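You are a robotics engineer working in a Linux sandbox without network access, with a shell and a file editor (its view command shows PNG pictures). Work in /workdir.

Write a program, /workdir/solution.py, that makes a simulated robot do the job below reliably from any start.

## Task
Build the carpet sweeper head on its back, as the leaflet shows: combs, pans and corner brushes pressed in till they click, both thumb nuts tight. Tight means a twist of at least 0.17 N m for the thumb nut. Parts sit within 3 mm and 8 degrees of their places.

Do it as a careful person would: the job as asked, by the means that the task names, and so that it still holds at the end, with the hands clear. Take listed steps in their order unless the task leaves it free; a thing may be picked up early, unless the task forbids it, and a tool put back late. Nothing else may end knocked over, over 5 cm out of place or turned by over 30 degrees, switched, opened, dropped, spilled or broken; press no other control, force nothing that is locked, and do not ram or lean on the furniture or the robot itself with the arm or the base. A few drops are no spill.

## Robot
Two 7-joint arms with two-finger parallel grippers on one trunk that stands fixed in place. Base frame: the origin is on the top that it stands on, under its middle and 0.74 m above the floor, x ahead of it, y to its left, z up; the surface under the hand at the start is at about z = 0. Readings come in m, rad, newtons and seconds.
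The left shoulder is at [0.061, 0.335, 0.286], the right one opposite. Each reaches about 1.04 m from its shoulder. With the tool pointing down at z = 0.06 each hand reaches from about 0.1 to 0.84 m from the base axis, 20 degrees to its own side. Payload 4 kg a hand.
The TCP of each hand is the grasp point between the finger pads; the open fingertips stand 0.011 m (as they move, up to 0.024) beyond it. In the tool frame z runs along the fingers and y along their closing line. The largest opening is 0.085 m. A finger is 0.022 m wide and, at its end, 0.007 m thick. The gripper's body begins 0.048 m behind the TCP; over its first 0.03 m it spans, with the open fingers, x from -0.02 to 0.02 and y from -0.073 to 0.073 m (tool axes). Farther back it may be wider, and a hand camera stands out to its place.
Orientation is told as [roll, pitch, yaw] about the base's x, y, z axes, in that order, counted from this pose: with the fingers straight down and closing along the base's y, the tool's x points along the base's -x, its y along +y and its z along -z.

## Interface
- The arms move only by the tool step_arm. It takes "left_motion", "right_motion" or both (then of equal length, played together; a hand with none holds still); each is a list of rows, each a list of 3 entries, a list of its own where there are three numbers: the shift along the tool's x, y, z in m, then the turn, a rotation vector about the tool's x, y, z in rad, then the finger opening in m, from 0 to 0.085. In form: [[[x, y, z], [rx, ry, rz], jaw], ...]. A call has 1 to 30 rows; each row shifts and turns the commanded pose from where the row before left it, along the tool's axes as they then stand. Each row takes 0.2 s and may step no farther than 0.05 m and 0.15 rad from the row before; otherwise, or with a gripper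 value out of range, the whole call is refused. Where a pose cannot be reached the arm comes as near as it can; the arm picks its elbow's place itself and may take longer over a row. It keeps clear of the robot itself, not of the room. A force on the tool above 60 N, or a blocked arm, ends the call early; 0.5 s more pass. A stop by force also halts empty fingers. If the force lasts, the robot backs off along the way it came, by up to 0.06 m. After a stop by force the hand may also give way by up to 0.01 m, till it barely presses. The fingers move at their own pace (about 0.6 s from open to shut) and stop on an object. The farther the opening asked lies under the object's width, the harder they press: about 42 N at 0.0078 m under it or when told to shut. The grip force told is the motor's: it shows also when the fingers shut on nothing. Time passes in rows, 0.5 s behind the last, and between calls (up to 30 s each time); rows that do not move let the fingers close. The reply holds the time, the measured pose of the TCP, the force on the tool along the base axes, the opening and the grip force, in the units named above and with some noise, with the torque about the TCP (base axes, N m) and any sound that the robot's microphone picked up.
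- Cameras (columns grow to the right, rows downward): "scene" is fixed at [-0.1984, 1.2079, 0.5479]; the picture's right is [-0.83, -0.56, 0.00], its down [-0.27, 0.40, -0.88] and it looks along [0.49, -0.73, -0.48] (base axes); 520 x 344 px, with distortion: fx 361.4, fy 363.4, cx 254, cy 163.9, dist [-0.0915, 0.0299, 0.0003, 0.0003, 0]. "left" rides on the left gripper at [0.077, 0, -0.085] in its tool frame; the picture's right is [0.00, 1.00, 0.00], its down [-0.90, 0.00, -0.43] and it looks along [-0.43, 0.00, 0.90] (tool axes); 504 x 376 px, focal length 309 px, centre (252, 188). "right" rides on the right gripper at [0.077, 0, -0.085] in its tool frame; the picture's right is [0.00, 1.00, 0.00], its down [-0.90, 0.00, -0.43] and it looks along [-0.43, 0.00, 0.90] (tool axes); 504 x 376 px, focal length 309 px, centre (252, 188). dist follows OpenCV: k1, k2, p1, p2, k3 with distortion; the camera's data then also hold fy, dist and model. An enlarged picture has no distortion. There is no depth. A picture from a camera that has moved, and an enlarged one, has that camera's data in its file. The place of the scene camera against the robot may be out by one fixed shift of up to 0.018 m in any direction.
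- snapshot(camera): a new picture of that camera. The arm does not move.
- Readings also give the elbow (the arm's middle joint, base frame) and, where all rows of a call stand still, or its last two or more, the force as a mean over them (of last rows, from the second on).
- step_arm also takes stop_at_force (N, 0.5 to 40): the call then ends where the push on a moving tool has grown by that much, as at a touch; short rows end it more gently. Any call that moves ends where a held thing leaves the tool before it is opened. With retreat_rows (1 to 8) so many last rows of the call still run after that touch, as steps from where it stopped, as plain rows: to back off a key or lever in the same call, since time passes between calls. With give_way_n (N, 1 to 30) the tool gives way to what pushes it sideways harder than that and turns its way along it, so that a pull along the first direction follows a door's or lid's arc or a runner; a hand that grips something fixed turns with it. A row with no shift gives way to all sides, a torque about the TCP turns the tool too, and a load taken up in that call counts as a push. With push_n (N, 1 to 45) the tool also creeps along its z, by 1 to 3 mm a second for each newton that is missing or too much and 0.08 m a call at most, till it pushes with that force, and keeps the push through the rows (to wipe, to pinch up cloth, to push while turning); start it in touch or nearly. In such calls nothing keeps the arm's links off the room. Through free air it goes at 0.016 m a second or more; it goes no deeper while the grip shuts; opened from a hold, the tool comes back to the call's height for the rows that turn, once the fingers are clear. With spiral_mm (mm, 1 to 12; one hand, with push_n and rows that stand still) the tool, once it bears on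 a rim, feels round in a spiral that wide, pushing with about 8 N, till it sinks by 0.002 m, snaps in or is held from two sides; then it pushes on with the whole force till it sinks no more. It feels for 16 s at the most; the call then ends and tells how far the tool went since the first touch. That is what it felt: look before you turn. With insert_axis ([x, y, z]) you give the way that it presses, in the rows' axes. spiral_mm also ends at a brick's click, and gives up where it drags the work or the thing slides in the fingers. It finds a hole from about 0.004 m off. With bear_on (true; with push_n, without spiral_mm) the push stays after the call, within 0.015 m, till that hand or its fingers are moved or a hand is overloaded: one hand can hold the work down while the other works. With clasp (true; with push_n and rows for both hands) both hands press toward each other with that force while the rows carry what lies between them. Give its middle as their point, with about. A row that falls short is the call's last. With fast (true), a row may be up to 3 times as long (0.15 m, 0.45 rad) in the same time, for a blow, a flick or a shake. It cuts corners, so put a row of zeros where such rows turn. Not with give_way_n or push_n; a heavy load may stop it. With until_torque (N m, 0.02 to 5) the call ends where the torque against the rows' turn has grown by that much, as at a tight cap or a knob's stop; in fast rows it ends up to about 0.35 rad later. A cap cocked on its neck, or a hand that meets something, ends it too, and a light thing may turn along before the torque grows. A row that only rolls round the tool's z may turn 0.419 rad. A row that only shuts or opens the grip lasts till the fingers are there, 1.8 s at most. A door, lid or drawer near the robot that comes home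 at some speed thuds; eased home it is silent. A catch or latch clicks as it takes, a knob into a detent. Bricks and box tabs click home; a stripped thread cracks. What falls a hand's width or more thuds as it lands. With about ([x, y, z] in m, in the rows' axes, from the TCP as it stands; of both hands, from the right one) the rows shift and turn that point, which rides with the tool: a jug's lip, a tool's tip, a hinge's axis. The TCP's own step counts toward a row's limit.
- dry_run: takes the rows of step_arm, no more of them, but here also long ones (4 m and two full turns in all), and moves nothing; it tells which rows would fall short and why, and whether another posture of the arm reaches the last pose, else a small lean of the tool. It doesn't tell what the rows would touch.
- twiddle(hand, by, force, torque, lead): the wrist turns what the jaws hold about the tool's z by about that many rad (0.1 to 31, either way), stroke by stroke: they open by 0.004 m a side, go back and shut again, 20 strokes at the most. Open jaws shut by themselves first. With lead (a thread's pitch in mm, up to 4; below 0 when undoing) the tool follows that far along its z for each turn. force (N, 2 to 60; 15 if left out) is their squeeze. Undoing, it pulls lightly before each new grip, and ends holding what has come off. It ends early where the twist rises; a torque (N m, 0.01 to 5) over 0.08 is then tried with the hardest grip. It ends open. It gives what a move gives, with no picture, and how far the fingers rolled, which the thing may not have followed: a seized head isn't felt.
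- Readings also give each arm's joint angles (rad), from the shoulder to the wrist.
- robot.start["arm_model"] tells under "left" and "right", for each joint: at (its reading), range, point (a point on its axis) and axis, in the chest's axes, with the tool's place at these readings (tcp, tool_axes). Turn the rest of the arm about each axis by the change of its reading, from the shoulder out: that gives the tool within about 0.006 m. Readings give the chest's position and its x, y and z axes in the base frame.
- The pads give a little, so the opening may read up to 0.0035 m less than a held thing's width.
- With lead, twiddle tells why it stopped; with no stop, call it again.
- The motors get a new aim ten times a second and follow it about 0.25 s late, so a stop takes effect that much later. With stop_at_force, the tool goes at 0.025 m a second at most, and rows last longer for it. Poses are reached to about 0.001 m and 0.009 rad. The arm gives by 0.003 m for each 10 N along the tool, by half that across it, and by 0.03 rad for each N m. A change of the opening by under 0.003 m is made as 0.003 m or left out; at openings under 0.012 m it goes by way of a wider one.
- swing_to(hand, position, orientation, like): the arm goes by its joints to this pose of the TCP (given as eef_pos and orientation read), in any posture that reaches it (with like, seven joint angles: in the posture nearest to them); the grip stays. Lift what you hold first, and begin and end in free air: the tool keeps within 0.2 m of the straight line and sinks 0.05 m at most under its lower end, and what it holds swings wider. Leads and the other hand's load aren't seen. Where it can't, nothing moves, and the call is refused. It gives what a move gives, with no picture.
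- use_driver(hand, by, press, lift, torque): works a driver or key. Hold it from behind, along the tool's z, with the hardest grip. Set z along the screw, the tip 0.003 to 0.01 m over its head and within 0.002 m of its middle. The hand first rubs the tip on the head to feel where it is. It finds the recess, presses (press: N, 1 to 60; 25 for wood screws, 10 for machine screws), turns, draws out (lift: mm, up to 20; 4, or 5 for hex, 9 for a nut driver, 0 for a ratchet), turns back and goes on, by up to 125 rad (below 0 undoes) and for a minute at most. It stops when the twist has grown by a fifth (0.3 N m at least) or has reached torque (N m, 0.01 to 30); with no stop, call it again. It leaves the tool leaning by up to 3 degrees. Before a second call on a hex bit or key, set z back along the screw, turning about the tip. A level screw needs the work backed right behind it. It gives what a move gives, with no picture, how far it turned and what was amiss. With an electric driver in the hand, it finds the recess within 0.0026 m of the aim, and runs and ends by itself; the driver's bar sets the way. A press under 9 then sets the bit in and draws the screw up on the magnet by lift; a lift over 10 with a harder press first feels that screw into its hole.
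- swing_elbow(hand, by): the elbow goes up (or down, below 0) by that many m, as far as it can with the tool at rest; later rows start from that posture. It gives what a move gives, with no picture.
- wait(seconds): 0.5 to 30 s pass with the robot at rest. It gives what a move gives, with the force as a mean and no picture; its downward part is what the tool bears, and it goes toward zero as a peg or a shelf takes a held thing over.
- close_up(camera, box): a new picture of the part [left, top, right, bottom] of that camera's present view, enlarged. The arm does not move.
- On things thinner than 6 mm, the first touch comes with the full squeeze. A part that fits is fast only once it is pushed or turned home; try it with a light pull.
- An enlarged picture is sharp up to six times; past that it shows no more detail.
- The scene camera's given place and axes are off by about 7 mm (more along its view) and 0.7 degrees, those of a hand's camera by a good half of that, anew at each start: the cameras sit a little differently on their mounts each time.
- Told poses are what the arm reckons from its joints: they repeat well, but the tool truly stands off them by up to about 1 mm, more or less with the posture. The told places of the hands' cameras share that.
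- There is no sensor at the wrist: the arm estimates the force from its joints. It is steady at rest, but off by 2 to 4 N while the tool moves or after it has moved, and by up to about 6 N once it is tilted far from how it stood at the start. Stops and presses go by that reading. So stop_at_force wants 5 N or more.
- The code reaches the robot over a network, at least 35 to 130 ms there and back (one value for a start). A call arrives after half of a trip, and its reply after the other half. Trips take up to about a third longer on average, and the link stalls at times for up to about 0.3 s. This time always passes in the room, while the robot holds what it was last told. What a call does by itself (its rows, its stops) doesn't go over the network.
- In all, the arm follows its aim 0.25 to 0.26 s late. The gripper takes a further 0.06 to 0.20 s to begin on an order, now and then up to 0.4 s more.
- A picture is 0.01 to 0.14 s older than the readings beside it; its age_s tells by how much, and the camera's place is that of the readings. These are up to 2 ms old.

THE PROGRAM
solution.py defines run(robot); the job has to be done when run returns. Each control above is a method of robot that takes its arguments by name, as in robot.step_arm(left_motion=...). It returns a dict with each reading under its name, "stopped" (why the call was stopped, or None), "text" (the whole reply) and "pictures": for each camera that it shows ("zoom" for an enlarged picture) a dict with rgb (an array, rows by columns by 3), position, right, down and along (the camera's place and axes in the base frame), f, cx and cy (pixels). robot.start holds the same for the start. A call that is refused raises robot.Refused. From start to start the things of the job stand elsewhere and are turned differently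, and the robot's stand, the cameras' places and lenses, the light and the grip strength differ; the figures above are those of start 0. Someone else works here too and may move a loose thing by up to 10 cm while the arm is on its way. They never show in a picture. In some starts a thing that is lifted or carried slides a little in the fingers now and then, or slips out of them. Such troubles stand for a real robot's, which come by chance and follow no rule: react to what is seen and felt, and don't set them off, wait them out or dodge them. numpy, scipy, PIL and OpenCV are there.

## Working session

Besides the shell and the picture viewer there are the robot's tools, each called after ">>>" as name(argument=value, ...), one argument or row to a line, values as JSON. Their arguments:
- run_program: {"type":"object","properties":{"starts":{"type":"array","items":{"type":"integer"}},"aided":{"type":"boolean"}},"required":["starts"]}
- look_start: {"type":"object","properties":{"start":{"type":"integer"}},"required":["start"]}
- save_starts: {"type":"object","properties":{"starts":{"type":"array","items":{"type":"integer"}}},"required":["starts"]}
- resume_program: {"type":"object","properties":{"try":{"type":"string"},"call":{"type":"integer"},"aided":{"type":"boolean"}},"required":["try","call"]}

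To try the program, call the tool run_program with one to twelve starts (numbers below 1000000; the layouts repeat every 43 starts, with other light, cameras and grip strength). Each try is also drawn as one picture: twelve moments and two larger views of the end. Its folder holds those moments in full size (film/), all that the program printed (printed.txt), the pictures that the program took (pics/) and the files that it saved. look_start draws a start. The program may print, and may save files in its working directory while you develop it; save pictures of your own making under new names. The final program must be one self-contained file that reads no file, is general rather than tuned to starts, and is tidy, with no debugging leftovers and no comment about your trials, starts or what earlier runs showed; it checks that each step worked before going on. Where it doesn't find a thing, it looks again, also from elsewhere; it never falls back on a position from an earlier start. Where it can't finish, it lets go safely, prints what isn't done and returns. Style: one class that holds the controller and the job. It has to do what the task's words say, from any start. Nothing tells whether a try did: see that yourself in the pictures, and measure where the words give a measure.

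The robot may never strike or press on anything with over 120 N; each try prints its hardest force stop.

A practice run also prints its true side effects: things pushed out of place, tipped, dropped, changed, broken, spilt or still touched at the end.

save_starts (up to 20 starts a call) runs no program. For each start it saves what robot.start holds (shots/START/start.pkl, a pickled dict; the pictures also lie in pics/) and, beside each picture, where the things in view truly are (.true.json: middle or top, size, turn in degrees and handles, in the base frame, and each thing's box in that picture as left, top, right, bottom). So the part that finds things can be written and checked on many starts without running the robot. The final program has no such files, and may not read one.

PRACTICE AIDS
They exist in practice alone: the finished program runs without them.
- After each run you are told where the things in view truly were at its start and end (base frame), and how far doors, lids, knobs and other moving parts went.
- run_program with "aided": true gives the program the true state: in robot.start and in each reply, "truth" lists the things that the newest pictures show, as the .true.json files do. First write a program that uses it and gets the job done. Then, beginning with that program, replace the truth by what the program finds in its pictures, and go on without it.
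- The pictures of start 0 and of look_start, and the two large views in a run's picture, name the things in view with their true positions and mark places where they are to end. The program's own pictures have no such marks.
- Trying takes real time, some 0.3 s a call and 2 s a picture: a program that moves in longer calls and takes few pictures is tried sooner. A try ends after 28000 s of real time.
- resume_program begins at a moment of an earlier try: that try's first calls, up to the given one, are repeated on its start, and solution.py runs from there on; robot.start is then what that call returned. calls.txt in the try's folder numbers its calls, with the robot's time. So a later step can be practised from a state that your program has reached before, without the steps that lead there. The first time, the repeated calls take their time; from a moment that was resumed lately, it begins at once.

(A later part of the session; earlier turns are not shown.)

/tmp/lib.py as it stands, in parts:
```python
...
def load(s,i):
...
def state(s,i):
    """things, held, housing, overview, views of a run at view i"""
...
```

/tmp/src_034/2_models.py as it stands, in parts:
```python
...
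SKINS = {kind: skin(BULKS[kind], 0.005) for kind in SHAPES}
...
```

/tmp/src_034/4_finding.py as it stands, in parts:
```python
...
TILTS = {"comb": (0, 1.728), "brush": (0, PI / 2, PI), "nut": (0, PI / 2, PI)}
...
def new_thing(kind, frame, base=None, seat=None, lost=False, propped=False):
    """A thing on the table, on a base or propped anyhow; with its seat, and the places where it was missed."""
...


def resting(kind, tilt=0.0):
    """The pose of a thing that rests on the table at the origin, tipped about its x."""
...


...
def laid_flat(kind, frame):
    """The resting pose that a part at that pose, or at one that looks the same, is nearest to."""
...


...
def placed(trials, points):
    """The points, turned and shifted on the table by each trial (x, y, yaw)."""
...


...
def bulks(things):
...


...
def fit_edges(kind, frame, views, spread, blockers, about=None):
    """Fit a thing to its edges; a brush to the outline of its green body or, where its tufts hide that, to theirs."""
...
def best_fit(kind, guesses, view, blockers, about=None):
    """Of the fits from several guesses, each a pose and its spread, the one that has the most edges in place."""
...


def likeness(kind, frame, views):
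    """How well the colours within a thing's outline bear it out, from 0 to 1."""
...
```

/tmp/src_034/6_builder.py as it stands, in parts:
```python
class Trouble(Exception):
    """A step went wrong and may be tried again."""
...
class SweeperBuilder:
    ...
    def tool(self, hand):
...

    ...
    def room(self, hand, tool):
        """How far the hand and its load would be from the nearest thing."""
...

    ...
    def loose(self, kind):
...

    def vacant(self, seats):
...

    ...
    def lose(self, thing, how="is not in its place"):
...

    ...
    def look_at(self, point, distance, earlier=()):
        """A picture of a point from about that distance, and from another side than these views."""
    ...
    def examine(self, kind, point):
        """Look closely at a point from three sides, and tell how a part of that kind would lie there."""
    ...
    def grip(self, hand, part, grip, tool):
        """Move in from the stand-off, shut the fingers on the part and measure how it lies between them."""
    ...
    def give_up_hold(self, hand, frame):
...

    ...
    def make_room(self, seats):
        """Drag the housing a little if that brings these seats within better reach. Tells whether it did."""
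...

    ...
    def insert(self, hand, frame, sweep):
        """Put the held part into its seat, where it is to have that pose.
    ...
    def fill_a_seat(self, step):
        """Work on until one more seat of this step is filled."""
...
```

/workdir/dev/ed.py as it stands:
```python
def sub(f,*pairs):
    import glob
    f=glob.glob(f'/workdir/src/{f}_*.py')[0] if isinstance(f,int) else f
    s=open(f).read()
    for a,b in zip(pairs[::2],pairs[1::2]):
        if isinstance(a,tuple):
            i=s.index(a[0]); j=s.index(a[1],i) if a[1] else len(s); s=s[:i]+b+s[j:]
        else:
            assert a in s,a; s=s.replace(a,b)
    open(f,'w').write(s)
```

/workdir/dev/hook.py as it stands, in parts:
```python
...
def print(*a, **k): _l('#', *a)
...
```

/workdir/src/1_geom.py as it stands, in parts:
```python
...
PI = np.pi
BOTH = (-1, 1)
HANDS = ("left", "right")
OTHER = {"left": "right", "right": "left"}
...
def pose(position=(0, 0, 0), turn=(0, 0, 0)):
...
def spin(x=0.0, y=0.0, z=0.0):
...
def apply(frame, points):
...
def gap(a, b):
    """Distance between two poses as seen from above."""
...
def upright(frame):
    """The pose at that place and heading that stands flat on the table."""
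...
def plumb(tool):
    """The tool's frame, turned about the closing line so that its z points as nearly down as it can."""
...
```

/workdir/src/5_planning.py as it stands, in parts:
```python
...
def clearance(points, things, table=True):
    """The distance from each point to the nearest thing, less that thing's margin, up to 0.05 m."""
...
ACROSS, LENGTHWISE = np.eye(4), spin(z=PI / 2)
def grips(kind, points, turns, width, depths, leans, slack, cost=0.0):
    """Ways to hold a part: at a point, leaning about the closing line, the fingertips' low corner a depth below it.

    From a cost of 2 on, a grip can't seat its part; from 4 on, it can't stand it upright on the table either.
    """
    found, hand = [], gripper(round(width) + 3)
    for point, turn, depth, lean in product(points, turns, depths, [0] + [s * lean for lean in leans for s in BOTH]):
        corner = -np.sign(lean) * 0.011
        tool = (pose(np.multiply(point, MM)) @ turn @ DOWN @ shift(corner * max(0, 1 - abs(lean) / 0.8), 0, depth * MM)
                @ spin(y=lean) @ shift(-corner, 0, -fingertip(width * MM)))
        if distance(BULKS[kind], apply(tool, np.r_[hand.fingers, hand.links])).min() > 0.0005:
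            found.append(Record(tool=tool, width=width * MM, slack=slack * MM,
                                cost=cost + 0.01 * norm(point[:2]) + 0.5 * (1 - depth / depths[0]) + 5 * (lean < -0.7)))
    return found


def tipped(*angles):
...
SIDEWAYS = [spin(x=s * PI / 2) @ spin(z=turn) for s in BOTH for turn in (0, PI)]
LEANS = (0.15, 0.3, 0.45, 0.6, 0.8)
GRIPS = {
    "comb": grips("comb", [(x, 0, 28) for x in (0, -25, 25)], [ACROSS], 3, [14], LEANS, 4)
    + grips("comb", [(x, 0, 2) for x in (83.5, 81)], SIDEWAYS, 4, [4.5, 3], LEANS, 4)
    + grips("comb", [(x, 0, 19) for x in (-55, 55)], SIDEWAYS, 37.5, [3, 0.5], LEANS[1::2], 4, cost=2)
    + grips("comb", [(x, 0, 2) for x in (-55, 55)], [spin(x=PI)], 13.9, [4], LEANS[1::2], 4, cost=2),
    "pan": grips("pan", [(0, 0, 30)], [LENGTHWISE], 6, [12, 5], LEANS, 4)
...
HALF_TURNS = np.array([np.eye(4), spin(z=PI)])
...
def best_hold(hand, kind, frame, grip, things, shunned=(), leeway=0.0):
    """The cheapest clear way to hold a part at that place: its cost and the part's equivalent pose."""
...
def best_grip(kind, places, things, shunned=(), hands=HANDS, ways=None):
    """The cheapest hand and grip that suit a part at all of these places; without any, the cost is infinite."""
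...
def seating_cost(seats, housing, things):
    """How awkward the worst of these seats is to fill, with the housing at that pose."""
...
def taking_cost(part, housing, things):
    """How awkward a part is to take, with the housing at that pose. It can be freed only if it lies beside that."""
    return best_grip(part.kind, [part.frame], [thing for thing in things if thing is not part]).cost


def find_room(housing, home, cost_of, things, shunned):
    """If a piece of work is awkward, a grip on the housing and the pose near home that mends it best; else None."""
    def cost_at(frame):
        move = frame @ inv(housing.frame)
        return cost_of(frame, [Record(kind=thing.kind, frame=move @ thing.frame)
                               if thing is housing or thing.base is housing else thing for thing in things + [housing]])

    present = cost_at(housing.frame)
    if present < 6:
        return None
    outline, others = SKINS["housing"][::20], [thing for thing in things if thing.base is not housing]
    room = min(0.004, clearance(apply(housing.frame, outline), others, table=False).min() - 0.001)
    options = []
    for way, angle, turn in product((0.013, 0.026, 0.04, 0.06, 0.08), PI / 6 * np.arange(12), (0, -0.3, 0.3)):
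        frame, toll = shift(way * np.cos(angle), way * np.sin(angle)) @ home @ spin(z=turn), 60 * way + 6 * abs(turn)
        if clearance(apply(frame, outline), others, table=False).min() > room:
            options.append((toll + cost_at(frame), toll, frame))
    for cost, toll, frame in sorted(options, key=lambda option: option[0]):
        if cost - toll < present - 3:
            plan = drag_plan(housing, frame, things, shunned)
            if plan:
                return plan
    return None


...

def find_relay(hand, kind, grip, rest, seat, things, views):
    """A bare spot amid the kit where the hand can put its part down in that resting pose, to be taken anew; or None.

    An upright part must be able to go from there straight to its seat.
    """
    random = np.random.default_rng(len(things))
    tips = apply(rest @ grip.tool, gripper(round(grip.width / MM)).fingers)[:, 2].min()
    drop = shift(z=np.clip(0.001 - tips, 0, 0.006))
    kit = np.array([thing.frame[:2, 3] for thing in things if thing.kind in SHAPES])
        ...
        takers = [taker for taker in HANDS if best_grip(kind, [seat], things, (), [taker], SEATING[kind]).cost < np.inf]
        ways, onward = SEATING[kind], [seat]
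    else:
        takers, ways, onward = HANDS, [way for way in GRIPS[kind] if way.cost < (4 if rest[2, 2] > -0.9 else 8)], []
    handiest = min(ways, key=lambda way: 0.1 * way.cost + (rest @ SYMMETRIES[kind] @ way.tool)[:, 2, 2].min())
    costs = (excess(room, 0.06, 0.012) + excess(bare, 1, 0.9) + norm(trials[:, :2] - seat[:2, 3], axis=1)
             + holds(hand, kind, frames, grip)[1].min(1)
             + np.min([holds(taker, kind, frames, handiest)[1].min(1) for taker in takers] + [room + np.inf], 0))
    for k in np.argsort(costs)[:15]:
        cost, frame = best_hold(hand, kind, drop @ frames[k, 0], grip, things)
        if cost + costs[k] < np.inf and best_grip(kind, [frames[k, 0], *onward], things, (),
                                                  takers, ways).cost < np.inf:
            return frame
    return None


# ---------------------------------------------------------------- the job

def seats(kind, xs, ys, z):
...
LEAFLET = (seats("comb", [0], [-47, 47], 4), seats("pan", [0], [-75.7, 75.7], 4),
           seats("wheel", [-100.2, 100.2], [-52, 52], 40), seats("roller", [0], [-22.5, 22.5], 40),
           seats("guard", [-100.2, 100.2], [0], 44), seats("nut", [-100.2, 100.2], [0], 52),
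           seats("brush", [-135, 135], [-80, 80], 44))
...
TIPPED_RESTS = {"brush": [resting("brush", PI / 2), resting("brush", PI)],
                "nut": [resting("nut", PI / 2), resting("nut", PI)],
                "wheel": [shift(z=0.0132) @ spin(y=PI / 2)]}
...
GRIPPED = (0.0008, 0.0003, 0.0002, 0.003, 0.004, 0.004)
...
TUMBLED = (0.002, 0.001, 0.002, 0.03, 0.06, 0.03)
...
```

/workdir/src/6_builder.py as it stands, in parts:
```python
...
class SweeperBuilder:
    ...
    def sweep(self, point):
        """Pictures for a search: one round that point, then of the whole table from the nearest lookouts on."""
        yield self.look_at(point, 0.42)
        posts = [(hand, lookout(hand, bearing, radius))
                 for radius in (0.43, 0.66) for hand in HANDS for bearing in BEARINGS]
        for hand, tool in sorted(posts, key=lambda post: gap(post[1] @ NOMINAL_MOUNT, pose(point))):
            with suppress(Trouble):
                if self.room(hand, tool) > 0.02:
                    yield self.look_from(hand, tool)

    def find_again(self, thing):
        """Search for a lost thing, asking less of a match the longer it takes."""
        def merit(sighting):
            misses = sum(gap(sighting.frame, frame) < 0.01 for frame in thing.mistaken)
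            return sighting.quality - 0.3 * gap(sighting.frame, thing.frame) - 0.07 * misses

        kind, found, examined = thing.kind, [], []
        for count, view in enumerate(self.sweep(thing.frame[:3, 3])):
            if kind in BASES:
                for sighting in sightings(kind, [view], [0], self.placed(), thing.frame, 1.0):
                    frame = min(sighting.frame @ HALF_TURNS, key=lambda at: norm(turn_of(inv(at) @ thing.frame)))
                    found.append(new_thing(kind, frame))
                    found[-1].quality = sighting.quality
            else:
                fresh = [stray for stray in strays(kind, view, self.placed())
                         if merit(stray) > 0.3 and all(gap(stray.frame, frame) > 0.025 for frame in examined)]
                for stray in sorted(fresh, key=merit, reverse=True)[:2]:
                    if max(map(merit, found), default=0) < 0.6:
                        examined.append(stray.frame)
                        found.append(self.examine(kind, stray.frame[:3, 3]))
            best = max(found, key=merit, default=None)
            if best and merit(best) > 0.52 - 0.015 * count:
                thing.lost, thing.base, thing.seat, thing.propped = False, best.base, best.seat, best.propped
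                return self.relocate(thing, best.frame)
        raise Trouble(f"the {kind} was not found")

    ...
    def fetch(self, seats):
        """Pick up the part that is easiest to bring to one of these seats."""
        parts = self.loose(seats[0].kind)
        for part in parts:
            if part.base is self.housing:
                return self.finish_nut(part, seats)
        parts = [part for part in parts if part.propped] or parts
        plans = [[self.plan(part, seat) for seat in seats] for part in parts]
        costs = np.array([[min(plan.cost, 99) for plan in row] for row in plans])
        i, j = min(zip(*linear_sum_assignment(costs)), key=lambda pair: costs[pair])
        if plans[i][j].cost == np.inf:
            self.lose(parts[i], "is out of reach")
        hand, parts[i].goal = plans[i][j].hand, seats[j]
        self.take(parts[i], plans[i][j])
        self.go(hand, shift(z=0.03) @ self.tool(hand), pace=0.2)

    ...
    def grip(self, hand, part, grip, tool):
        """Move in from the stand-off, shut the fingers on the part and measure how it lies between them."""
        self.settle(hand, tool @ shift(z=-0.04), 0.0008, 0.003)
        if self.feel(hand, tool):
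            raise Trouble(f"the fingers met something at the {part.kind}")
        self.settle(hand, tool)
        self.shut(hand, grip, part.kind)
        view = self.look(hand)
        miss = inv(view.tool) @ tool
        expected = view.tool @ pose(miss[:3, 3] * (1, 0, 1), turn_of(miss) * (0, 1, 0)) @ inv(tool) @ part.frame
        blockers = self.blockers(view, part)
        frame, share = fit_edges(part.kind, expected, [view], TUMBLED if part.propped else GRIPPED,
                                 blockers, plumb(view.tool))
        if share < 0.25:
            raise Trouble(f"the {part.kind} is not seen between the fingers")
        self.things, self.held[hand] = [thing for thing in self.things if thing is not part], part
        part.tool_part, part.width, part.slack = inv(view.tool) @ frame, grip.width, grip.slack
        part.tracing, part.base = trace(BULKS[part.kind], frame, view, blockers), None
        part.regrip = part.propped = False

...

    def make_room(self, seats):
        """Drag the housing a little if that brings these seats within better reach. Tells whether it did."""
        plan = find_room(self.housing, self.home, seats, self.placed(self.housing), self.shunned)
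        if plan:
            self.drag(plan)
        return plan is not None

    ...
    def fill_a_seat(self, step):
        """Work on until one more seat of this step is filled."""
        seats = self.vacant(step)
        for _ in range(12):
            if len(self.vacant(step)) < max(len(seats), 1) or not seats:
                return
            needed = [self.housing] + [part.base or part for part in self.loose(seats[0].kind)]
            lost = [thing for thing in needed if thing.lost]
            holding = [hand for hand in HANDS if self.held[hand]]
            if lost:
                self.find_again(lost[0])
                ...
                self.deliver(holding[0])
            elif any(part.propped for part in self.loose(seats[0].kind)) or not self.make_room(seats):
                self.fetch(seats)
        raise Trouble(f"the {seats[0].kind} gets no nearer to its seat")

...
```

```bash
cd /workdir; python3 - <<'E'
import sys; sys.path.insert(0,'dev')
from ed import sub
sub(5,'''with the housing at that pose. It can be freed only if it lies beside that."""''','''wherever the housing is among these things."""''')
sub(6,'''        if plans[i][j].cost == np.inf:
            self.lose(parts[i], "is out of reach")
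''','''        if plans[i][j].cost == np.inf:
            if clearance(upright(parts[i].frame)[None, :3, 3], [self.housing], table=False)[0] > 0.002:
                self.make_room(partial(taking_cost, parts[i]))
            self.lose(parts[i], "is out of reach")
''',
'''    def make_room(self, seats):
        """Drag the housing a little if that brings these seats within better reach. Tells whether it did."""
        plan = find_room(self.housing, self.home, seats, self.placed(self.housing), self.shunned)''',
'''    def make_room(self, cost_of):
        """Drag the housing a little if that eases a piece of work. Tells whether it did."""
        plan = find_room(self.housing, self.home, cost_of, self.placed(self.housing), self.shunned)''',
'''            elif any(part.propped for part in self.loose(seats[0].kind)) or not self.make_room(seats):
''','''            elif any(part.propped for part in parts) or not self.make_room(partial(seating_cost, seats)):
''',
'''            needed = [self.housing] + [part.base or part for part in self.loose(seats[0].kind)]
            lost = [thing for thing in needed if thing.lost]
''','''            parts = self.loose(seats[0].kind)
            lost = [thing for thing in [self.housing] + [part.base or part for part in parts] if thing.lost]
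''',
'''        yield self.look_at(point, 0.42)
''','''        with suppress(Trouble):
            yield self.look_at(point, 0.42)
''',
'''                        found.append(self.examine(kind, stray.frame[:3, 3]))
''','''                        with suppress(Trouble):
                            found.append(self.examine(kind, stray.frame[:3, 3]))
''',
'''        frame, share = fit_edges(part.kind, expected, [view], TUMBLED if part.propped else GRIPPED,
                                 blockers, plumb(view.tool))
        if share < 0.25:
''','''        for spread in (TUMBLED,) if part.propped else (GRIPPED, TUMBLED):
            frame, share = fit_edges(part.kind, expected, [view], spread, blockers, plumb(view.tool))
            if share > 0.25:
                break
        else:
''')
E
python3 dev/shares.py 034 2>&1 | tail -40; grep -n "not seen between" -B3 runs/034_start44/log.txt | cut -c1-200
```

```text
('confirm', 'guard') 24 med 0.92 low 0.82@35:70 0.82@35:76 0.83@44:78 0.84@36:80
('confirm', 'housing') 238 med 0.87 low 0.66@31:87 0.66@32:54 0.66@32:54 0.67@31:87
('confirm', 'nut') 23 med 0.91 low 0.75@44:90 0.82@32:95 0.83@37:91 0.84@35:88
('confirm', 'roller') 24 med 0.72 low 0.49@36:68 0.61@37:73 0.66@39:78 0.66@51:76
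('confirm', 'wheel') 48 med 0.71 low 0.54@36:56 0.54@39:59 0.58@81:56 0.63@35:34
('grip', 'brush') 46 med 0.57 low 0.38@36:170 0.44@36:106 0.45@36:155 0.46@35:91
('grip', 'comb') 33 med 0.92 low 0.49@34:13 0.6@32:16 0.75@56:16 0.82@31:18
('grip', 'guard') 24 med 0.94 low 0.77@39:81 0.85@51:85 0.86@35:73 0.87@36:77
('grip', 'housing') 7 med 0.87 low 0.74@81:138 0.81@32:88 0.81@81:95 0.87@56:81
('grip', 'nut') 36 med 0.95 low 0.17@37:104 0.23@37:107 0.82@37:113 0.86@31:84
('grip', 'pan') 28 med 0.79 low 0.65@56:28 0.66@37:23 0.67@39:26 0.71@56:23
('grip', 'roller') 26 med 0.66 low 0.53@37:57 0.54@34:71 0.55@36:59 0.56@44:63
('grip', 'wheel') 49 med 0.85 low 0.56@35:37 0.6@81:43 0.63@44:51 0.65@35:49
('hand_over', 'comb') 20 med 0.95 low 0.8@36:12 0.8@36:19 0.87@34:12 0.87@34:19
('look_at', 'cradle') 2 med 0.96 low 0.96@37:67 0.96@39:66
('look_at', 'housing') 59 med 0.78 low 0.68@36:265 0.68@36:384 0.69@36:211 0.69@36:214
('look_at', 'rack') 1 med 0.91 low 0.91@39:53
('survey', '?') 24 med 0.87 low 0.75@31:4 0.78@56:8 0.8@37:8 0.81@81:8
('take', 'brush') 184 med 0.9 low 0.0@31:112 0.0@31:112 0.24@36:163 0.27@36:163
('take', 'comb') 100 med 0.91 low 0.74@36:10 0.75@36:16 0.77@36:16 0.77@44:15
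('take', 'cradle') 104 med 0.93 low 0.78@31:56 0.79@32:56 0.8@31:56 0.8@32:55
('take', 'guard') 106 med 0.97 low 0.0@32:75 0.0@81:82 0.11@81:82 0.15@32:75
('take', 'housing') 28 med 0.93 low 0.76@81:93 0.77@81:93 0.87@81:94 0.88@81:136
('take', 'nut') 150 med 0.97 low 0.0@34:90 0.0@34:90 0.0@51:94 0.0@51:94
('take', 'pan') 110 med 0.84 low 0.69@34:32 0.7@39:25 0.7@81:20 0.71@34:32
('take', 'rack') 196 med 0.85 low 0.69@81:42 0.71@35:36 0.71@81:42 0.72@35:36
('take', 'roller') 54 med 0.8 low 0.45@81:64 0.65@36:58 0.68@37:56 0.68@44:62
('take', 'wheel') 98 med 0.75 low 0.58@37:37 0.6@44:37 0.61@36:51 0.61@81:41
('take_aim', '?') 454 med 0.88 low 0.13@36:103 0.17@36:103 0.5@81:52 0.51@81:53
('take_aim', 'housing') 862 med 0.87 low 0.49@39:83 0.5@39:83 0.54@31:77 0.56@34:30
1153-c860 t1635 r grip/shut/set_jaw n2 [78.3 58.8 27.6] F [1.59, -0.78, -0.41] o27.6 g43 
1154-c861 view 108 take/grip/_lk
1155-   fit ? mask q0.20 [ 1.5  0.1 -0.1] [-0.  0.  0.]
1156:# Trouble: the brush is not seen between the fingers.
```

```bash
cd /workdir; python3 - <<'E'
import sys; sys.path.insert(0,'dev')
from ed import sub
sub(6,('''        for spread in (TUMBLED,) if part.propped''','''            raise Trouble(f"the {part.kind} is not seen between'''),'''        guesses = [(expected, spread) for spread in ((TUMBLED,) if part.propped else (GRIPPED, TUMBLED))]
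        frame, share = best_fit(part.kind, guesses, view, blockers, plumb(view.tool), margin=0.2)
        if share < 0.25:
''')
sub(4,('def best_fit(','def likeness('),'''def best_fit(kind, guesses, view, blockers, about=None, margin=0.0):
    """Of the fits from several guesses, each a pose and its spread, the one that has the most edges in place.

    A later guess has to win by that margin.
    """
    fits = [fit_edges(kind, frame, [view], spread, blockers, about) for frame, spread in guesses]
    return fits[max(range(len(fits)), key=lambda k: fits[k][1] - margin * k)]


''')
E
cat > /tmp/tg.py <<'E'
exec(open('/workdir/dev/lib.py').read())
out=[]
for d in sorted(glob.glob('/workdir/runs/034_*')):
    run=os.path.basename(d); ids=sorted(int(f[-7:-4]) for f in glob.glob(d+'/v*.pkl'))
    for i in ids[1:175]:
        m,fits=pickle.load(open(f'{d}/v{i:03}.pkl','rb'))
        if m['who'].endswith('grip/_lk') and fits and fits[-1][0]!='housing':
            v=load(run,i); k,f0,q0=fits[-1][:3]; T=[t for t in v.things if (t.kind!=k or .004<gap(t.frame,f0)) and gap(t.frame,f0)<.25]
            f,q=fit_edges(k,f0,[v],TUMBLED,bulks(T),plumb(v.tool)); out.append(q-q0)
            if q-q0>.1: print(run,i,k,round(q0,2),round(q,2),v.tool[:3,:3].T@(f-f0)[:3,3]*1e3)
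print(len(out),np.nanpercentile(out,[1,50,90,99]))
E
OMP_NUM_THREADS=1 python3 /tmp/tg.py; python3 dev/show.py 034_start44 3 0.9 106 107 108 109 110 111
```

```text
034_start31 33 wheel 0.68 0.85 [-0.28 -0.19  0.38]
034_start32 11 comb 0.84 0.97 [-0.96 -0.01 -2.28]
034_start32 16 comb 0.6 0.78 [ 0.98 -0.55 -3.  ]
034_start34 11 comb 0.86 0.97 [ 2.33  0.72 -3.57]
034_start34 13 comb 0.49 0.98 [0.14 0.03 0.57]
034_start34 36 pan 0.75 0.86 [0.02 0.03 0.32]
034_start35 37 wheel 0.56 0.74 [-0.34  0.02  0.54]
034_start36 102 brush 0.54 0.67 [-0.16 -0.01  0.23]
034_start36 173 brush 0.54 0.65 [-0.43  0.2   0.55]
034_start37 23 pan 0.66 0.82 [ 0.69 -0.53  1.01]
034_start37 51 wheel 0.66 0.86 [-0.55 -0.12  1.37]
034_start37 104 nut 0.17 0.89 [ 3.57 -0.16 -0.31]
034_start37 107 nut 0.23 0.96 [ 3.94 -0.22 -0.3 ]
034_start39 81 guard 0.77 0.94 [ 0.08 -0.01 -0.9 ]
034_start44 28 pan 0.78 0.9 [-0.27 -0.39  0.86]
034_start56 23 pan 0.71 0.9 [-0.12 -0.24  0.73]
034_start56 28 pan 0.65 0.84 [-0.24  0.36  0.69]
034_start81 21 pan 0.77 0.92 [ 0.12 -0.03  0.38]
034_start81 43 wheel 0.6 0.81 [-0.48  0.36  0.39]
243 [-0.28  0.    0.07  0.38]
```

View /workdir/v/a.png

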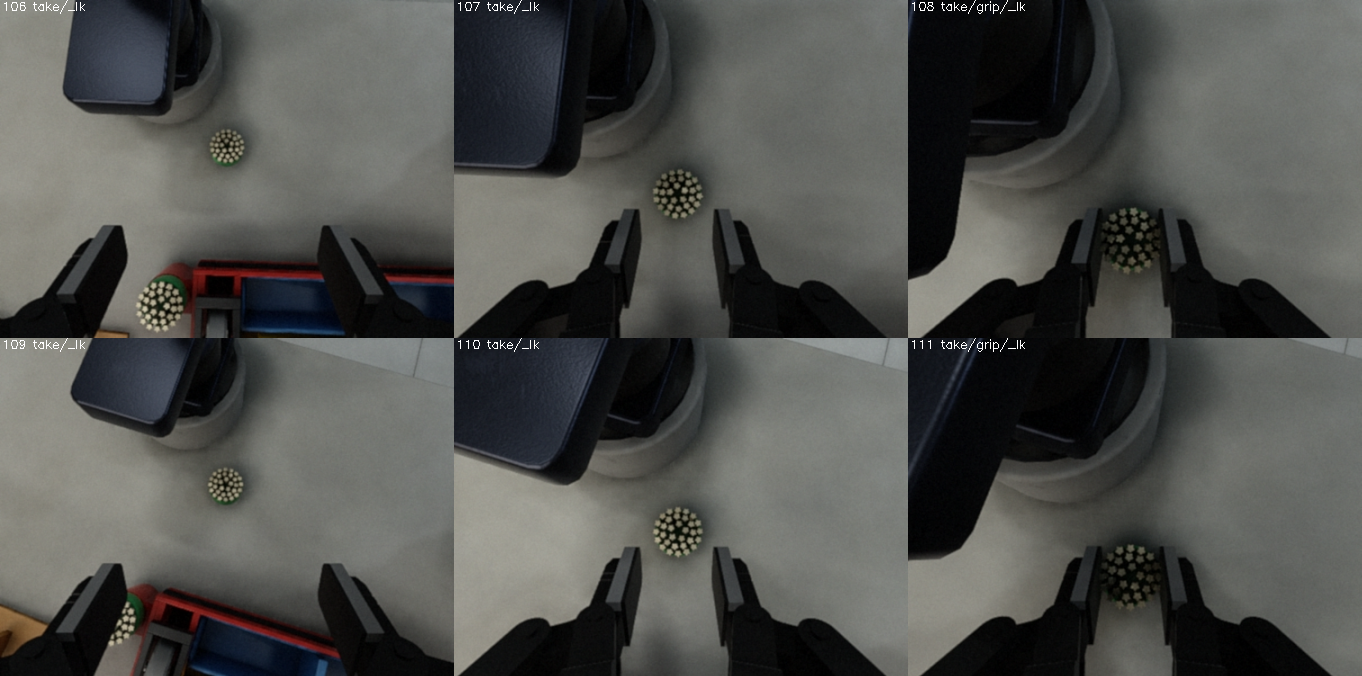

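```bash
cd /workdir; cat > dev/t_hem.py <<'E'
# t_hem.py kind seed n : random resting places against obstacles; is there a grip, and does a drag free it?
exec(open('/workdir/dev/lib.py').read())
from collections import Counter
kind=sys.argv[1]; rng=np.random.default_rng(int(sys.argv[2])); C=Counter()
for d in sorted(glob.glob('/workdir/runs/034_*')):
    run=os.path.basename(d)
    for i in range(9,200):
        m,fits=pickle.load(open(f'{d}/v{i:03}.pkl','rb'))
        if fits and fits[-1][0]==kind: break
    S=state(run,i); T=[t for t in S.things if not t.lost]; H=S.housing
    P=[t for t in T if t.kind==kind and not t.seat]
    for n in range(int(sys.argv[3])):
        p=P[rng.integers(len(P))]; O=[t for t in T if t is not p]
        a=p.frame[:2,3]+rng.random()*(H.frame[:2,3]-p.frame[:2,3])+rng.normal(size=2)*.04
        tilt=rng.choice(TILTS.get(kind,[0])) if kind!='wheel' else 0; yaw=rng.uniform(-PI,PI); rest=resting(kind,tilt) if kind!='wheel' else TIPPED_RESTS['wheel'][0]
        F=lambda a:pose((*a,0),(0,0,yaw))@rest; cl=lambda a:clearance(apply(F(a),SKINS[kind]),O,table=False).min()
        if cl(a)<0: continue
        way=np.array([-np.sin(yaw),np.cos(yaw)]) if abs(tilt-PI/2)>.3 else np.array([np.cos(yaw),np.sin(yaw)])
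        for k in range(int(rng.exponential(120))):
            if cl(a+way*.001)<0: break
            a=a+way*.001
        part=new_thing(kind,F(a)); c=best_grip(kind,[part.frame],O).cost
        near=min(O,key=lambda t:clearance(apply(part.frame,SKINS[kind]),[t],table=False).min()); touch=near.kind if cl(a)<.01 else 'free'
        res='ok'
        if c==np.inf:
            t0=time.time(); plan=find_room(H,S.home,partial(taking_cost,part),[t for t in O if t is not H]+[part],[])
            res='drag' if plan else 'STUCK'; print(run,round(tilt,1),touch,a.round(3),res,plan and (plan.goal-H.frame)[:2,3]*1e3,f'{time.time()-t0:.0f}s',flush=True)
        C[(round(float(tilt),1),touch,res)]+=1
for k in sorted(C): print(k,C[k])
E
(OMP_NUM_THREADS=1 timeout 550 python3 dev/t_hem.py nut 0 25 > /tmp/h1.txt 2>&1 & OMP_NUM_THREADS=1 timeout 550 python3 dev/t_hem.py brush 0 25 > /tmp/h2.txt 2>&1; wait); cat /tmp/h1.txt; echo; cat /tmp/h2.txt
```

```text
034_start31 1.6 housing [ 0.24 -0.32] drag [-0.41 58.9 ] 104s
034_start31 3.1 free [ 0.04 -0.48] STUCK None 8s
034_start31 1.6 housing [ 0.2  -0.27] drag [19.59 33.54] 68s
034_start31 3.1 free [ 0.17 -0.27] STUCK None 31s
034_start31 3.1 nut [ 0.1  -0.41] STUCK None 20s
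034_start31 3.1 free [ 0.16 -0.38] STUCK None 24s
034_start31 3.1 robot [ 0.12 -0.35] STUCK None 23s
034_start31 3.1 rack [ 0.21 -0.47] STUCK None 21s
034_start31 0.0 robot [ 0.12 -0.34] STUCK None 37s
034_start31 1.6 housing [ 0.21 -0.28] drag [ 6.09 10.16] 65s
034_start32 1.6 rack [0.26 0.36] STUCK None 75s
034_start32 0.0 housing [0.31 0.43] drag [-21.75  -0.73] 40s

034_start31 3.1 housing [ 0.35 -0.24] drag [42.83 74.8 ] 117s
034_start31 1.6 free [ 0.43 -0.87] STUCK None 22s
034_start31 1.6 housing [ 0.3  -0.31] drag [-37.17  74.8 ] 77s
034_start31 3.1 housing [ 0.37 -0.31] drag [37.47 25.52] 52s
034_start31 3.1 housing [ 0.34 -0.17] drag [-66.45  45.52] 127s
034_start31 1.6 housing [ 0.27 -0.34] STUCK None 72s
```

```bash
cd /workdir; python3 - <<'E'
import sys,re; sys.path.insert(0,'dev')
from ed import sub
sub(5,'''    for point, turn, depth, lean in product(points, turns, depths, [0] + [s * lean for lean in leans for s in BOTH]):
''','''    leans = dict.fromkeys(s * lean for lean in leans for s in BOTH)
    for point, turn, depth, lean in product(points, turns, depths, leans):
''',
'LEANS = (0.15, 0.3, 0.45, 0.6, 0.8)','LEANS = (0, 0.15, 0.3, 0.45, 0.6, 0.8)',
'LEANS[1::2]','LEANS[::2]',
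'[8, 4.5, 2], [], 3)','[8, 4.5, 2], [0], 3)','46.4, [2], [], 4','46.4, [2], [0], 4','46.4, [4, 1], [], 4','46.4, [4, 1], [0], 4',
('''    + grips("nut", [(0, 0, 5.25)], tipped(2.1''','''    "housing": grips('''),
'''    + grips("nut", [(0, 0, 5)], [spin(x=PI)], 24, [3.1], (0.8, 1.05), 4, cost=5)
    + grips("nut", [(0, 0, 5)], [spin(x=PI)], 24, [3.1], LEANS[:5], 3, cost=8)
    + grips("nut", [(0, 0, 5.25)], tipped(1.3, PI / 2, 1.85), 24, [3], [0], 3, cost=8)
    + grips("nut", [(0, 0, 5.25)], SIDEWAYS[:2], 10.5, [2, -5], [0], 3, cost=9),
''',
('''    + grips("brush", [(0, 0, 5)], tipped(2.1''','''}
HALF_TURNS'''),
'''    + grips("brush", [(0, 0, 5)], tipped(2.1, 2.36), 27.8, [4], [0], 3, cost=5)
    + grips("brush", [(0, 0, 5)], tipped(1.3, PI / 2, 1.85, 2.6, 2.85, PI), 27.8, [5], [0], 3, cost=8)
    + grips("brush", [(0, 0, 9.5)], SIDEWAYS[:2], 19, [2, -5], [0], 3, cost=9),
''')
E
sed -i 's/cost=cost + 0.01 \* norm(point\[:2\]) + 0.5 \* (1 - depth \/ depths\[0\])/cost=cost + 0.01 * norm(point[:2]) + 0.5 * (1 - depth \/ depths[0])/' src/5_planning.py
cat > dev/t_chain.py <<'E'
# t_chain.py kind seed n [runs] : planner-level chain from a random resting place to the seat
exec(open('/workdir/dev/lib.py').read()); exec(open('/workdir/src/6_builder.py').read())
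from collections import Counter
class Done(Exception): pass
class Mock(SweeperBuilder):
    def park(b,hand): pass
    def go(b,*a,**k): pass
    def tool(b,hand): return np.eye(4)
    def make_room(b,cost_of):
        if cost_of.func is taking_cost: raise Done('drag?')
        return False
    def lose(b,part,how=''): raise Done('STUCK '+how)
    def take(b,part,plan):
        b.log+=f' {plan.hand[0]}{np.degrees(np.arccos(-plan.grip.tool[2,2])):.0f}/{plan.grip.cost:.0f}'
        tumbled=part.kind not in ('wheel','roller') and (part.propped or part.frame[2,2]<.9)
        b.hold(plan.hand,part,plan.grip); part.regrip=tumbled or plan.grip.cost>=2
    def hold(b,hand,part,grip):
        b.things=[t for t in b.things if t is not part]; b.held=dict.fromkeys(HANDS); b.held[hand]=part; part.tool_part,part.width,part.slack=inv(grip.tool),grip.width,grip.slack; part.regrip=part.propped=False
    def set_down(b,hand,frame):
        f=laid_flat(b.held[hand].kind,frame); b.give_up_hold(hand,f); b.log+=f' >{f[2,2]:.0f}'
    def hand_over(b,giver,m): b.log+=' meet'; b.hold(OTHER[giver],b.held[giver],m.grip)
    def insert(b,*a): raise Done('ok')
kind=sys.argv[1]; rng=np.random.default_rng(int(sys.argv[2])); C=Counter(); only=os.environ.get('TILT')
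for d in sorted(glob.glob(f'/workdir/runs/{sys.argv[4] if len(sys.argv)>4 else "034"}_*')):
    run=os.path.basename(d)
    for i in range(9,200):
        m,fits=pickle.load(open(f'{d}/v{i:03}.pkl','rb'))
        if fits and fits[-1][0]==kind: break
    S=state(run,i); T=[t for t in S.things if not t.lost]; H=S.housing
    P=[t for t in T if t.kind==kind and not t.seat]; step=[s for s in LEAFLET if s[0].kind==kind][0]
    for n in range(int(sys.argv[3])):
        p=P[rng.integers(len(P))]; O=[t for t in T if t is not p]
        a=p.frame[:2,3]+rng.random()*(H.frame[:2,3]-p.frame[:2,3])+rng.normal(size=2)*.04
        tilt=float(only) if only else rng.choice({'nut':[0,PI/2,PI],'brush':[0,PI/2,PI],'comb':[0,1.728],'pan':[0,1.65,PI],'guard':[0,PI/2]}.get(kind,[0])); yaw=rng.uniform(-PI,PI); rest=resting(kind,tilt) if kind!='wheel' else TIPPED_RESTS['wheel'][0]
        F=lambda a:pose((*a,0),(0,0,yaw))@rest; cl=lambda a:clearance(apply(F(a),SKINS[kind]),O,table=False).min()
        if cl(a)<0: continue
        way=np.array([-np.sin(yaw),np.cos(yaw)]) if abs(tilt-PI/2)>.3 else np.array([np.cos(yaw),np.sin(yaw)])
        for k in range(int(rng.exponential(80 if kind in('nut','brush','roller','wheel') else 10))):
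            if cl(a+way*.001)<0: break
            a=a+way*.001
        part=new_thing(kind,F(a)); near=min(O,key=lambda t:clearance(apply(part.frame,SKINS[kind]),[t],table=False).min()); touch=near.kind if cl(a)<.02 else 'free'
        b=Mock(Record(start=None)); b.things=O+[part]; b.housing,b.home,b.overview,b.log=H,S.home,S.overview,''; b.loose=lambda k:[part] if any(t is part for t in b.things) else []
        v=b.vacant(step); ok=[s for s in v if seating_cost([s],H.frame,O)<np.inf] or v; t0=time.time()
        try: b.fill_a_seat([ok[rng.integers(len(ok))]])
        except (Done,Trouble) as e: res=str(e)
        print(run[4:],round(tilt,1),touch,a.round(2),b.log,res,f'{time.time()-t0:.0f}s',flush=True); C[(round(float(tilt),1),res)]+=1
for k in sorted(C): print(k,C[k])
E
(OMP_NUM_THREADS=1 timeout 560 python3 dev/t_chain.py nut 0 8 > /tmp/h1.txt 2>&1 & OMP_NUM_THREADS=1 timeout 560 python3 dev/t_chain.py brush 0 8 > /tmp/h2.txt 2>&1; wait); cat /tmp/h1.txt; echo; cat /tmp/h2.txt
```

```text
start31 1.6 free [ 0.15 -0.32]  l74/8 there is no way to bring the nut to its seat 15s
start31 0.0 rack [ 0.24 -0.35]  l0/0 ok 1s
start31 0.0 free [ 0.14 -0.24]  l17/0 >1 l0/0 ok 5s
start31 1.6 housing [ 0.25 -0.32]  r74/8 >0 r60/0 >1 l0/0 ok 5s
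start31 1.6 free [ 0.2  -0.56]  r60/0 >1 l0/0 ok 2s
start31 0.0 free [ 0.19 -0.35]  l17/0 >1 l0/0 ok 6s
start32 1.6 free [0.53 0.22]  r60/0 >1 l0/0 ok 3s
start32 3.1 free [0.41 0.21]  r134/5 >0 l60/0 >1 l0/0 ok 4s
start32 3.1 free [0.33 0.23]  r134/5 >0 l60/0 >1 l0/0 ok 4s
start32 1.6 housing [0.38 0.44]  l90/11 >0 l60/0 >1 l0/0 ok 6s
start32 3.1 free [0.44 0.36]  r134/5 >0 l60/0 >1 l0/0 ok 4s
start32 3.1 wall [0.72 0.05]  drag? 1s
start33 3.1 free [0.36 0.36]  r134/5 >0 l60/0 >1 l0/0 ok 8s
start33 0.0 leaflet [0.43 0.47]  l0/0 ok 2s
start34 0.0 brush [0.15 0.44]  drag? 1s
start34 1.6 rack [0.2  0.36]  l90/9 >0 l60/0 >1 l0/0 ok 6s
start34 0.0 free [ 0.24 -0.  ]  l0/0 ok 1s
start34 0.0 free [0.43 0.31]  l0/0 ok 1s
start34 3.1 free [0.33 0.35]  r134/5 >0 l60/0 >1 l0/0 ok 4s
start35 1.6 free [ 0.33 -0.03]  l60/0 >1 r0/0 ok 3s
start35 3.1 free [ 0.34 -0.15]  l180/8 >-1 r134/5 >0 r60/0 >1 l0/0 ok 8s
start35 0.0 rack [ 0.3  -0.16]  l9/0 >1 r0/0 ok 4s
start35 1.6 free [0.36 0.03]  l60/0 >1 r0/0 ok 2s
start35 0.0 brush [ 0.4  -0.03]  r0/0 ok 1s
start36 0.0 brush [ 0.35 -0.1 ]  r0/0 ok 1s
start37 0.0 free [ 0.26 -0.2 ]  l0/0 ok 1s
start37 0.0 free [ 0.28 -0.1 ]  l0/0 ok 1s
start37 3.1 free [ 0.37 -0.17]  l180/8 >-1 r134/5 >0 l60/0 >1 r0/0 ok 8s
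start37 1.6 free [ 0.54 -0.13]  r60/0 >1 l0/0 ok 2s
start37 0.0 free [ 0.35 -0.16]  r0/0 ok 1s
start39 3.1 brush [ 0.43 -0.11]  l180/8 >-1 r134/5 >-1 l180/8 >-1 r134/5 >-1 l180/8 >-1 r134/5 >-1 the nut gets no nearer to its seat 29s
start39 0.0 free [ 0.17 -0.14]  l0/0 ok 1s
start39 3.1 free [ 0.37 -0.22]  r171/8 >-1 r180/8 >-1 l180/8 >-1 r134/5 >-1 r146/8 >-1 l180/8 >-1 the nut gets no nearer to its seat 25s
start39 1.6 free [ 0.38 -0.04]  r60/0 >1 l0/0 ok 2s
start39 3.1 free [ 0.55 -0.26]  r180/8 >-1 r180/8 >-1 l180/8 >-1 r134/5 >-1 r146/8 >-1 l180/8 >-1 the nut gets no nearer to its seat 36s
start44 0.0 free [ 0.42 -0.49]  r0/0 ok 2s
start44 1.6 rack [ 0.28 -0.11]  l60/0 >1 r0/0 ok 6s
start44 1.6 free [ 0.36 -0.17]  r60/0 >1 l0/0 ok 2s
start51 1.6 rack [0.23 0.07]  r90/8 >0 r60/0 >1 l0/0 ok 14s
start56 0.0 free [0.4  0.26]  l0/0 ok 2s
start56 0.0 nut [0.36 0.24]  l0/0 ok 2s
start56 3.1 free [0.41 0.02]  r180/8 >-1 r134/5 >0 l60/0 >1 l0/0 ok 10s
start56 3.1 free [0.39 0.29]  r134/5 >0 l60/0 >1 l0/0 ok 4s
start56 1.6 free [0.44 0.35]  l60/0 >1 l0/0 ok 2s
start56 1.6 free [0.22 0.12]  r90/8 >0 r60/0 >1 l0/0 ok 5s
start81 1.6 free [0.41 0.41]  l60/0 >1 l0/0 ok 4s
start81 3.1 free [0.14 0.41]  r134/5 >0 l60/0 >1 l0/0 ok 4s
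start81 0.0 free [0.3  0.32]  r9/0 >1 l0/0 ok 2s
start81 1.6 housing [0.25 0.49]  drag? 1s
start81 3.1 free [0.16 0.4 ]  r134/5 >0 l60/0 >1 l0/0 ok 4s
(0.0, 'drag?') 1
(0.0, 'ok') 17
(1.6, 'drag?') 1
(1.6, 'ok') 15
(1.6, 'there is no way to bring the nut to its seat') 1
(3.1, 'drag?') 1
(3.1, 'ok') 11
(3.1, 'the nut gets no nearer to its seat') 3

start31 3.1 brush [ 0.38 -0.38]  r135/5 >0 l60/0 >1 r17/0 ok 10s
start31 3.1 housing [ 0.34 -0.25]  STUCK is out of reach 2s
start31 3.1 rack [ 0.27 -0.5 ]  r135/5 >0 l60/0 >1 r17/0 ok 11s
start31 1.6 leaflet [ 0.48 -0.25]  l90/11 >0 r60/0 >1 l0/0 ok 11s
start32 3.1 robot [0.12 0.36]  l135/5 >0 l60/0 >1 l9/0 ok 6s
start33 3.1 free [-0.17  0.48]  r135/5 >0 r60/0 >1 l26/0 ok 7s
start33 0.0 housing [0.25 0.49]  drag? 2s
start33 0.0 rack [0.18 0.34]  drag? 1s
start34 0.0 free [0.31 0.28]  l17/0 ok 0s
start34 3.1 free [0.39 0.49]  r135/5 >0 l60/0 >1 l0/0 ok 8s
start34 3.1 free [0.35 0.42]  r135/5 >0 l60/0 >1 l0/0 ok 8s
start34 3.1 free [0.43 0.35]  r135/5 >0 l60/0 >1 l17/0 ok 8s
start34 1.6 brush [0.17 0.45]  r90/9 >0 l60/0 >1 l0/0 ok 6s
start34 0.0 free [0.27 0.37]  l17/0 ok 0s
start34 3.1 free [0.48 0.32]  r135/5 >0 l60/0 >1 l17/0 ok 6s
start35 1.6 leaflet [ 0.54 -0.05]  drag? 1s
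start35 1.6 free [ 0.35 -0.07]  r60/0 >1 l0/0 ok 3s
start35 3.1 free [ 0.4  -0.09]  l135/5 >0 l60/0 >1 r17/0 ok 6s
start35 3.1 free [ 0.48 -0.1 ]  l135/5 >0 r60/0 >1 l0/0 ok 6s
start35 0.0 free [ 0.46 -0.21]  r17/0 ok 0s
start35 0.0 housing [0.32 0.23]  STUCK is out of reach 6s
start36 3.1 robot [ 0.05 -0.05]  l135/5 >0 r60/0 >1 l0/0 ok 9s
start36 0.0 housing [0.19 0.09]  drag? 7s
start36 0.0 housing [0.26 0.29]  STUCK is out of reach 7s
start36 3.1 housing [0.26 0.17]  STUCK is out of reach 3s
start36 0.0 robot [0.03 0.06]  drag? 2s
start36 0.0 housing [0.22 0.21]  STUCK is out of reach 4s
Traceback (most recent call last):
  File "/workdir/dev/t_chain.py", line 27, in <module>
    m,fits=pickle.load(open(f'{d}/v{i:03}.pkl','rb'))
                       ~~~~^^^^^^^^^^^^^^^^^^^^^^^^^
FileNotFoundError: [Errno 2] No such file or directory: '/workdir/runs/034_start37/v119.pkl'
```

```bash
cd /workdir; cat > /tmp/t39.py <<'E'
exec(open('/workdir/dev/lib.py').read())
import inspect
src=open('/workdir/src/5_planning.py').read(); src=src[src.index('def find_relay'):src.index('# ---------------------------------------------------------------- the job')]
src=src.replace("[:15]:","[:60]:").replace("        if cost + costs[k] < np.inf and","        print(trials[k].round(2),round(costs[k],1),round(room[k],3),round(cost,1),round(best_grip(kind, [frames[k, 0], *onward], things, (), takers, ways).cost,1))\n        if cost + costs[k] < np.inf and")
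exec(src)
for run,hand,g in (('034_start39','right',[x for x in GRIPS['nut'] if x.cost==5 and x.tool[2,2]>.6][0]),('034_start31','left',[x for x in GRIPS['nut'] if x.cost==8 and abs(x.tool[2,2]+.27)<.02][0])):
    for i in range(9,200):
        m,fits=pickle.load(open(f'/workdir/runs/{run}/v{i:03}.pkl','rb'))
        if fits and fits[-1][0]=='nut': break
    S=state(run,i); T=[t for t in S.things if not t.lost]; print(run,S.housing.frame[:2,3],[(t.kind,t.frame[:2,3].round(2).tolist()) for t in T if not t.seat])
    print(find_relay(hand,'nut',g,TIPPED_RESTS['nut'][0],S.housing.frame@LEAFLET[5][0].place,T,S.overview) is not None)
E
OMP_NUM_THREADS=1 python3 /tmp/t39.py
```

```text
034_start39 [0.29 0.26] [('robot', [0.0, 0.0]), ('housing', [0.29, 0.26]), ('leaflet', [0.61, 0.2]), ('wall', [0.61, 0.0]), ('cradle', [0.21, 0.55]), ('rack', [0.24, -0.07]), ('nut', [0.12, -0.2]), ('nut', [0.45, -0.29]), ('brush', [0.45, -0.13]), ('brush', [0.07, 0.12]), ('brush', [0.62, -0.1]), ('brush', [0.1, -0.07]), ('fence', [0.0, 0.84]), ('fence', [0.0, -0.51])]
[ 0.45  0.24 -3.03] 2.3 0.05 2.1 1.5
True
034_start31 [ 0.33 -0.17] [('robot', [0.0, 0.0]), ('housing', [0.33, -0.17]), ('leaflet', [0.59, -0.17]), ('wall', [0.59, 0.0]), ('cradle', [0.33, 0.18]), ('rack', [0.25, -0.45]), ('nut', [0.11, -0.43]), ('nut', [0.11, -0.54]), ('brush', [0.33, -0.37]), ('brush', [0.51, -0.43]), ('brush', [0.41, -0.53]), ('fence', [0.0, 0.42]), ('fence', [0.0, -0.91])]
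[ 0.34 -0.    0.01] 0.9 0.05 0.4 inf
[0.35 0.   0.  ] 0.9 0.05 0.5 inf
[ 0.35  0.02 -0.88] 0.9 0.05 0.3 inf
[0.34 0.02 1.66] 0.9 0.05 0.2 1.3
True
```

```bash
cd /workdir; python3 - <<'E'
import sys,re; sys.path.insert(0,'dev')
from ed import sub
sub(5,('''    for k in np.argsort(costs)[:15]:
        cost, frame = best_hold(hand, kind, drop''','''    return None


# ---------------------------------------------------------------- the job'''),
'''    for k in np.argsort(costs)[:min(120, np.isfinite(costs).sum())]:
        cost, frame = best_hold(hand, kind, drop @ frames[k, 0], grip, things)
        if cost < np.inf and best_grip(kind, [frames[k, 0], *onward], things, (), takers, ways).cost < np.inf:
            return frame
''')
sub('dev/t_chain.py','''    for i in range(9,200):
        m,fits=pickle.load(open(f'{d}/v{i:03}.pkl','rb'))
        if fits and fits[-1][0]==kind: break
''','''    for i in range(9,len(glob.glob(d+'/v*.pkl'))):
        m,fits=pickle.load(open(f'{d}/v{i:03}.pkl','rb'))
        if fits and fits[-1][0]==kind: break
    else: continue
''',"if cl(a)<0: continue","if cl(a)<0 or (np.abs(apply(inv(H.frame),[*a,0])[:2])<(.118,.098)).all(): continue")
E
(TILT=3.141592653589793 OMP_NUM_THREADS=1 timeout 560 python3 dev/t_chain.py nut 1 7 > /tmp/h1.txt 2>&1 & OMP_NUM_THREADS=1 timeout 560 python3 dev/t_chain.py brush 1 9 > /tmp/h2.txt 2>&1; wait); grep -v " ok [0-9]s\| ok 1.s" /tmp/h1.txt; echo; grep -v " ok [0-9]s\| ok 1.s" /tmp/h2.txt
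```

```text
start31 3.1 robot [ 0.13 -0.34]  drag? 0s
start31 3.1 robot [ 0.12 -0.36]  drag? 0s
start33 3.1 leaflet [0.43 0.4 ]  drag? 1s
start34 3.1 housing [0.24 0.49]  drag? 1s
start37 3.1 leaflet [ 0.48 -0.09]  drag? 1s
(3.1, 'drag?') 5
(3.1, 'ok') 47

start32 0.0 housing [0.16 0.41]  drag? 1s
start44 0.0 rack [ 0.22 -0.07]  drag? 4s
(0.0, 'drag?') 2
(0.0, 'ok') 22
(1.6, 'ok') 17
(3.1, 'ok') 15
```

```bash
cd /workdir; python3 - <<'E'
import sys,re; sys.path.insert(0,'dev')
from ed import sub
sub(5,'''    + grips("nut", [(0, 0, 5.25)], SIDEWAYS[:2]''','''    + grips("nut", [(s * 7.5, 0, 5.25) for s in BOTH], [ACROSS, spin(x=PI)], 24, [3], [0], 3, cost=9)
    + grips("nut", [(0, 0, 5.25)], SIDEWAYS[:2]''',
'''    + grips("brush", [(0, 0, 9.5)], SIDEWAYS[:2]''','''    + grips("brush", [(s * 7.5, 0, 6) for s in BOTH], [ACROSS, spin(x=PI)], 27.8, [3], [0], 3, cost=9)
    + grips("brush", [(0, 0, 9.5)], SIDEWAYS[:2]''')
E
t() { OMP_NUM_THREADS=1 timeout 280 python3 dev/t_chain.py $1 1 $2 > /tmp/h_$1.txt 2>&1; }
( (t comb 10; t wheel 8) & (t pan 10; t guard 10); wait); for k in comb pan wheel guard; do echo == $k; grep -v " ok [0-9]s\| ok [12].s" /tmp/h_$k.txt; grep -c ok /tmp/h_$k.txt; done
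```

```text
== comb
start34 1.7 housing [0.2  0.47]  drag? 1s
start35 1.7 leaflet [0.49 0.28]  drag? 2s
(0.0, 'ok') 4
(1.7, 'drag?') 2
(1.7, 'ok') 3
9
== pan
start31 3.1 housing [ 0.19 -0.04]  r180/3 there is no way to bring the pan to its seat 5s
start32 1.6 leaflet [0.56 0.85]  l90/3 there is no way to bring the pan to its seat 2s
start33 3.1 free [0.01 0.87]  l180/3 there is no way to bring the pan to its seat 4s
start33 3.1 free [0.05 0.89]  l180/3 there is no way to bring the pan to its seat 3s
start34 3.1 free [0.16 0.79]  l180/3 there is no way to bring the pan to its seat 4s
start34 3.1 roller [0.18 0.87]  l180/3 there is no way to bring the pan to its seat 4s
start35 3.1 housing [0.38 0.4 ]  l180/3 there is no way to bring the pan to its seat 5s
start36 3.1 free [0.33 0.5 ]  l180/3 there is no way to bring the pan to its seat 5s
start36 3.1 free [0.36 0.48]  l180/3 there is no way to bring the pan to its seat 4s
start36 3.1 free [0.53 0.55]  l180/3 there is no way to bring the pan to its seat 4s
start39 3.1 free [0.35 0.55]  l180/3 there is no way to bring the pan to its seat 5s
start39 3.1 roller [0.34 0.46]  l180/3 there is no way to bring the pan to its seat 4s
(0.0, 'ok') 10
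(1.6, 'ok') 5
(1.6, 'there is no way to bring the pan to its seat') 1
(3.1, 'ok') 2
(3.1, 'there is no way to bring the pan to its seat') 11
20
== wheel
start31 0 housing [ 0.28 -0.31]  drag? 2s
start37 0 rack [ 0.16 -0.28]  drag? 1s
start56 0 housing [0.24 0.4 ]  drag? 1s
start56 0 wheel [0.21 0.31]  drag? 1s
(0.0, 'drag?') 4
(0.0, 'ok') 17
18
== guard
start34 1.6 free [0.51 0.09]  r90/3 there is no way to bring the guard to its seat 3s
(0.0, 'ok') 17
(1.6, 'ok') 32
(1.6, 'there is no way to bring the guard to its seat') 1
51
```

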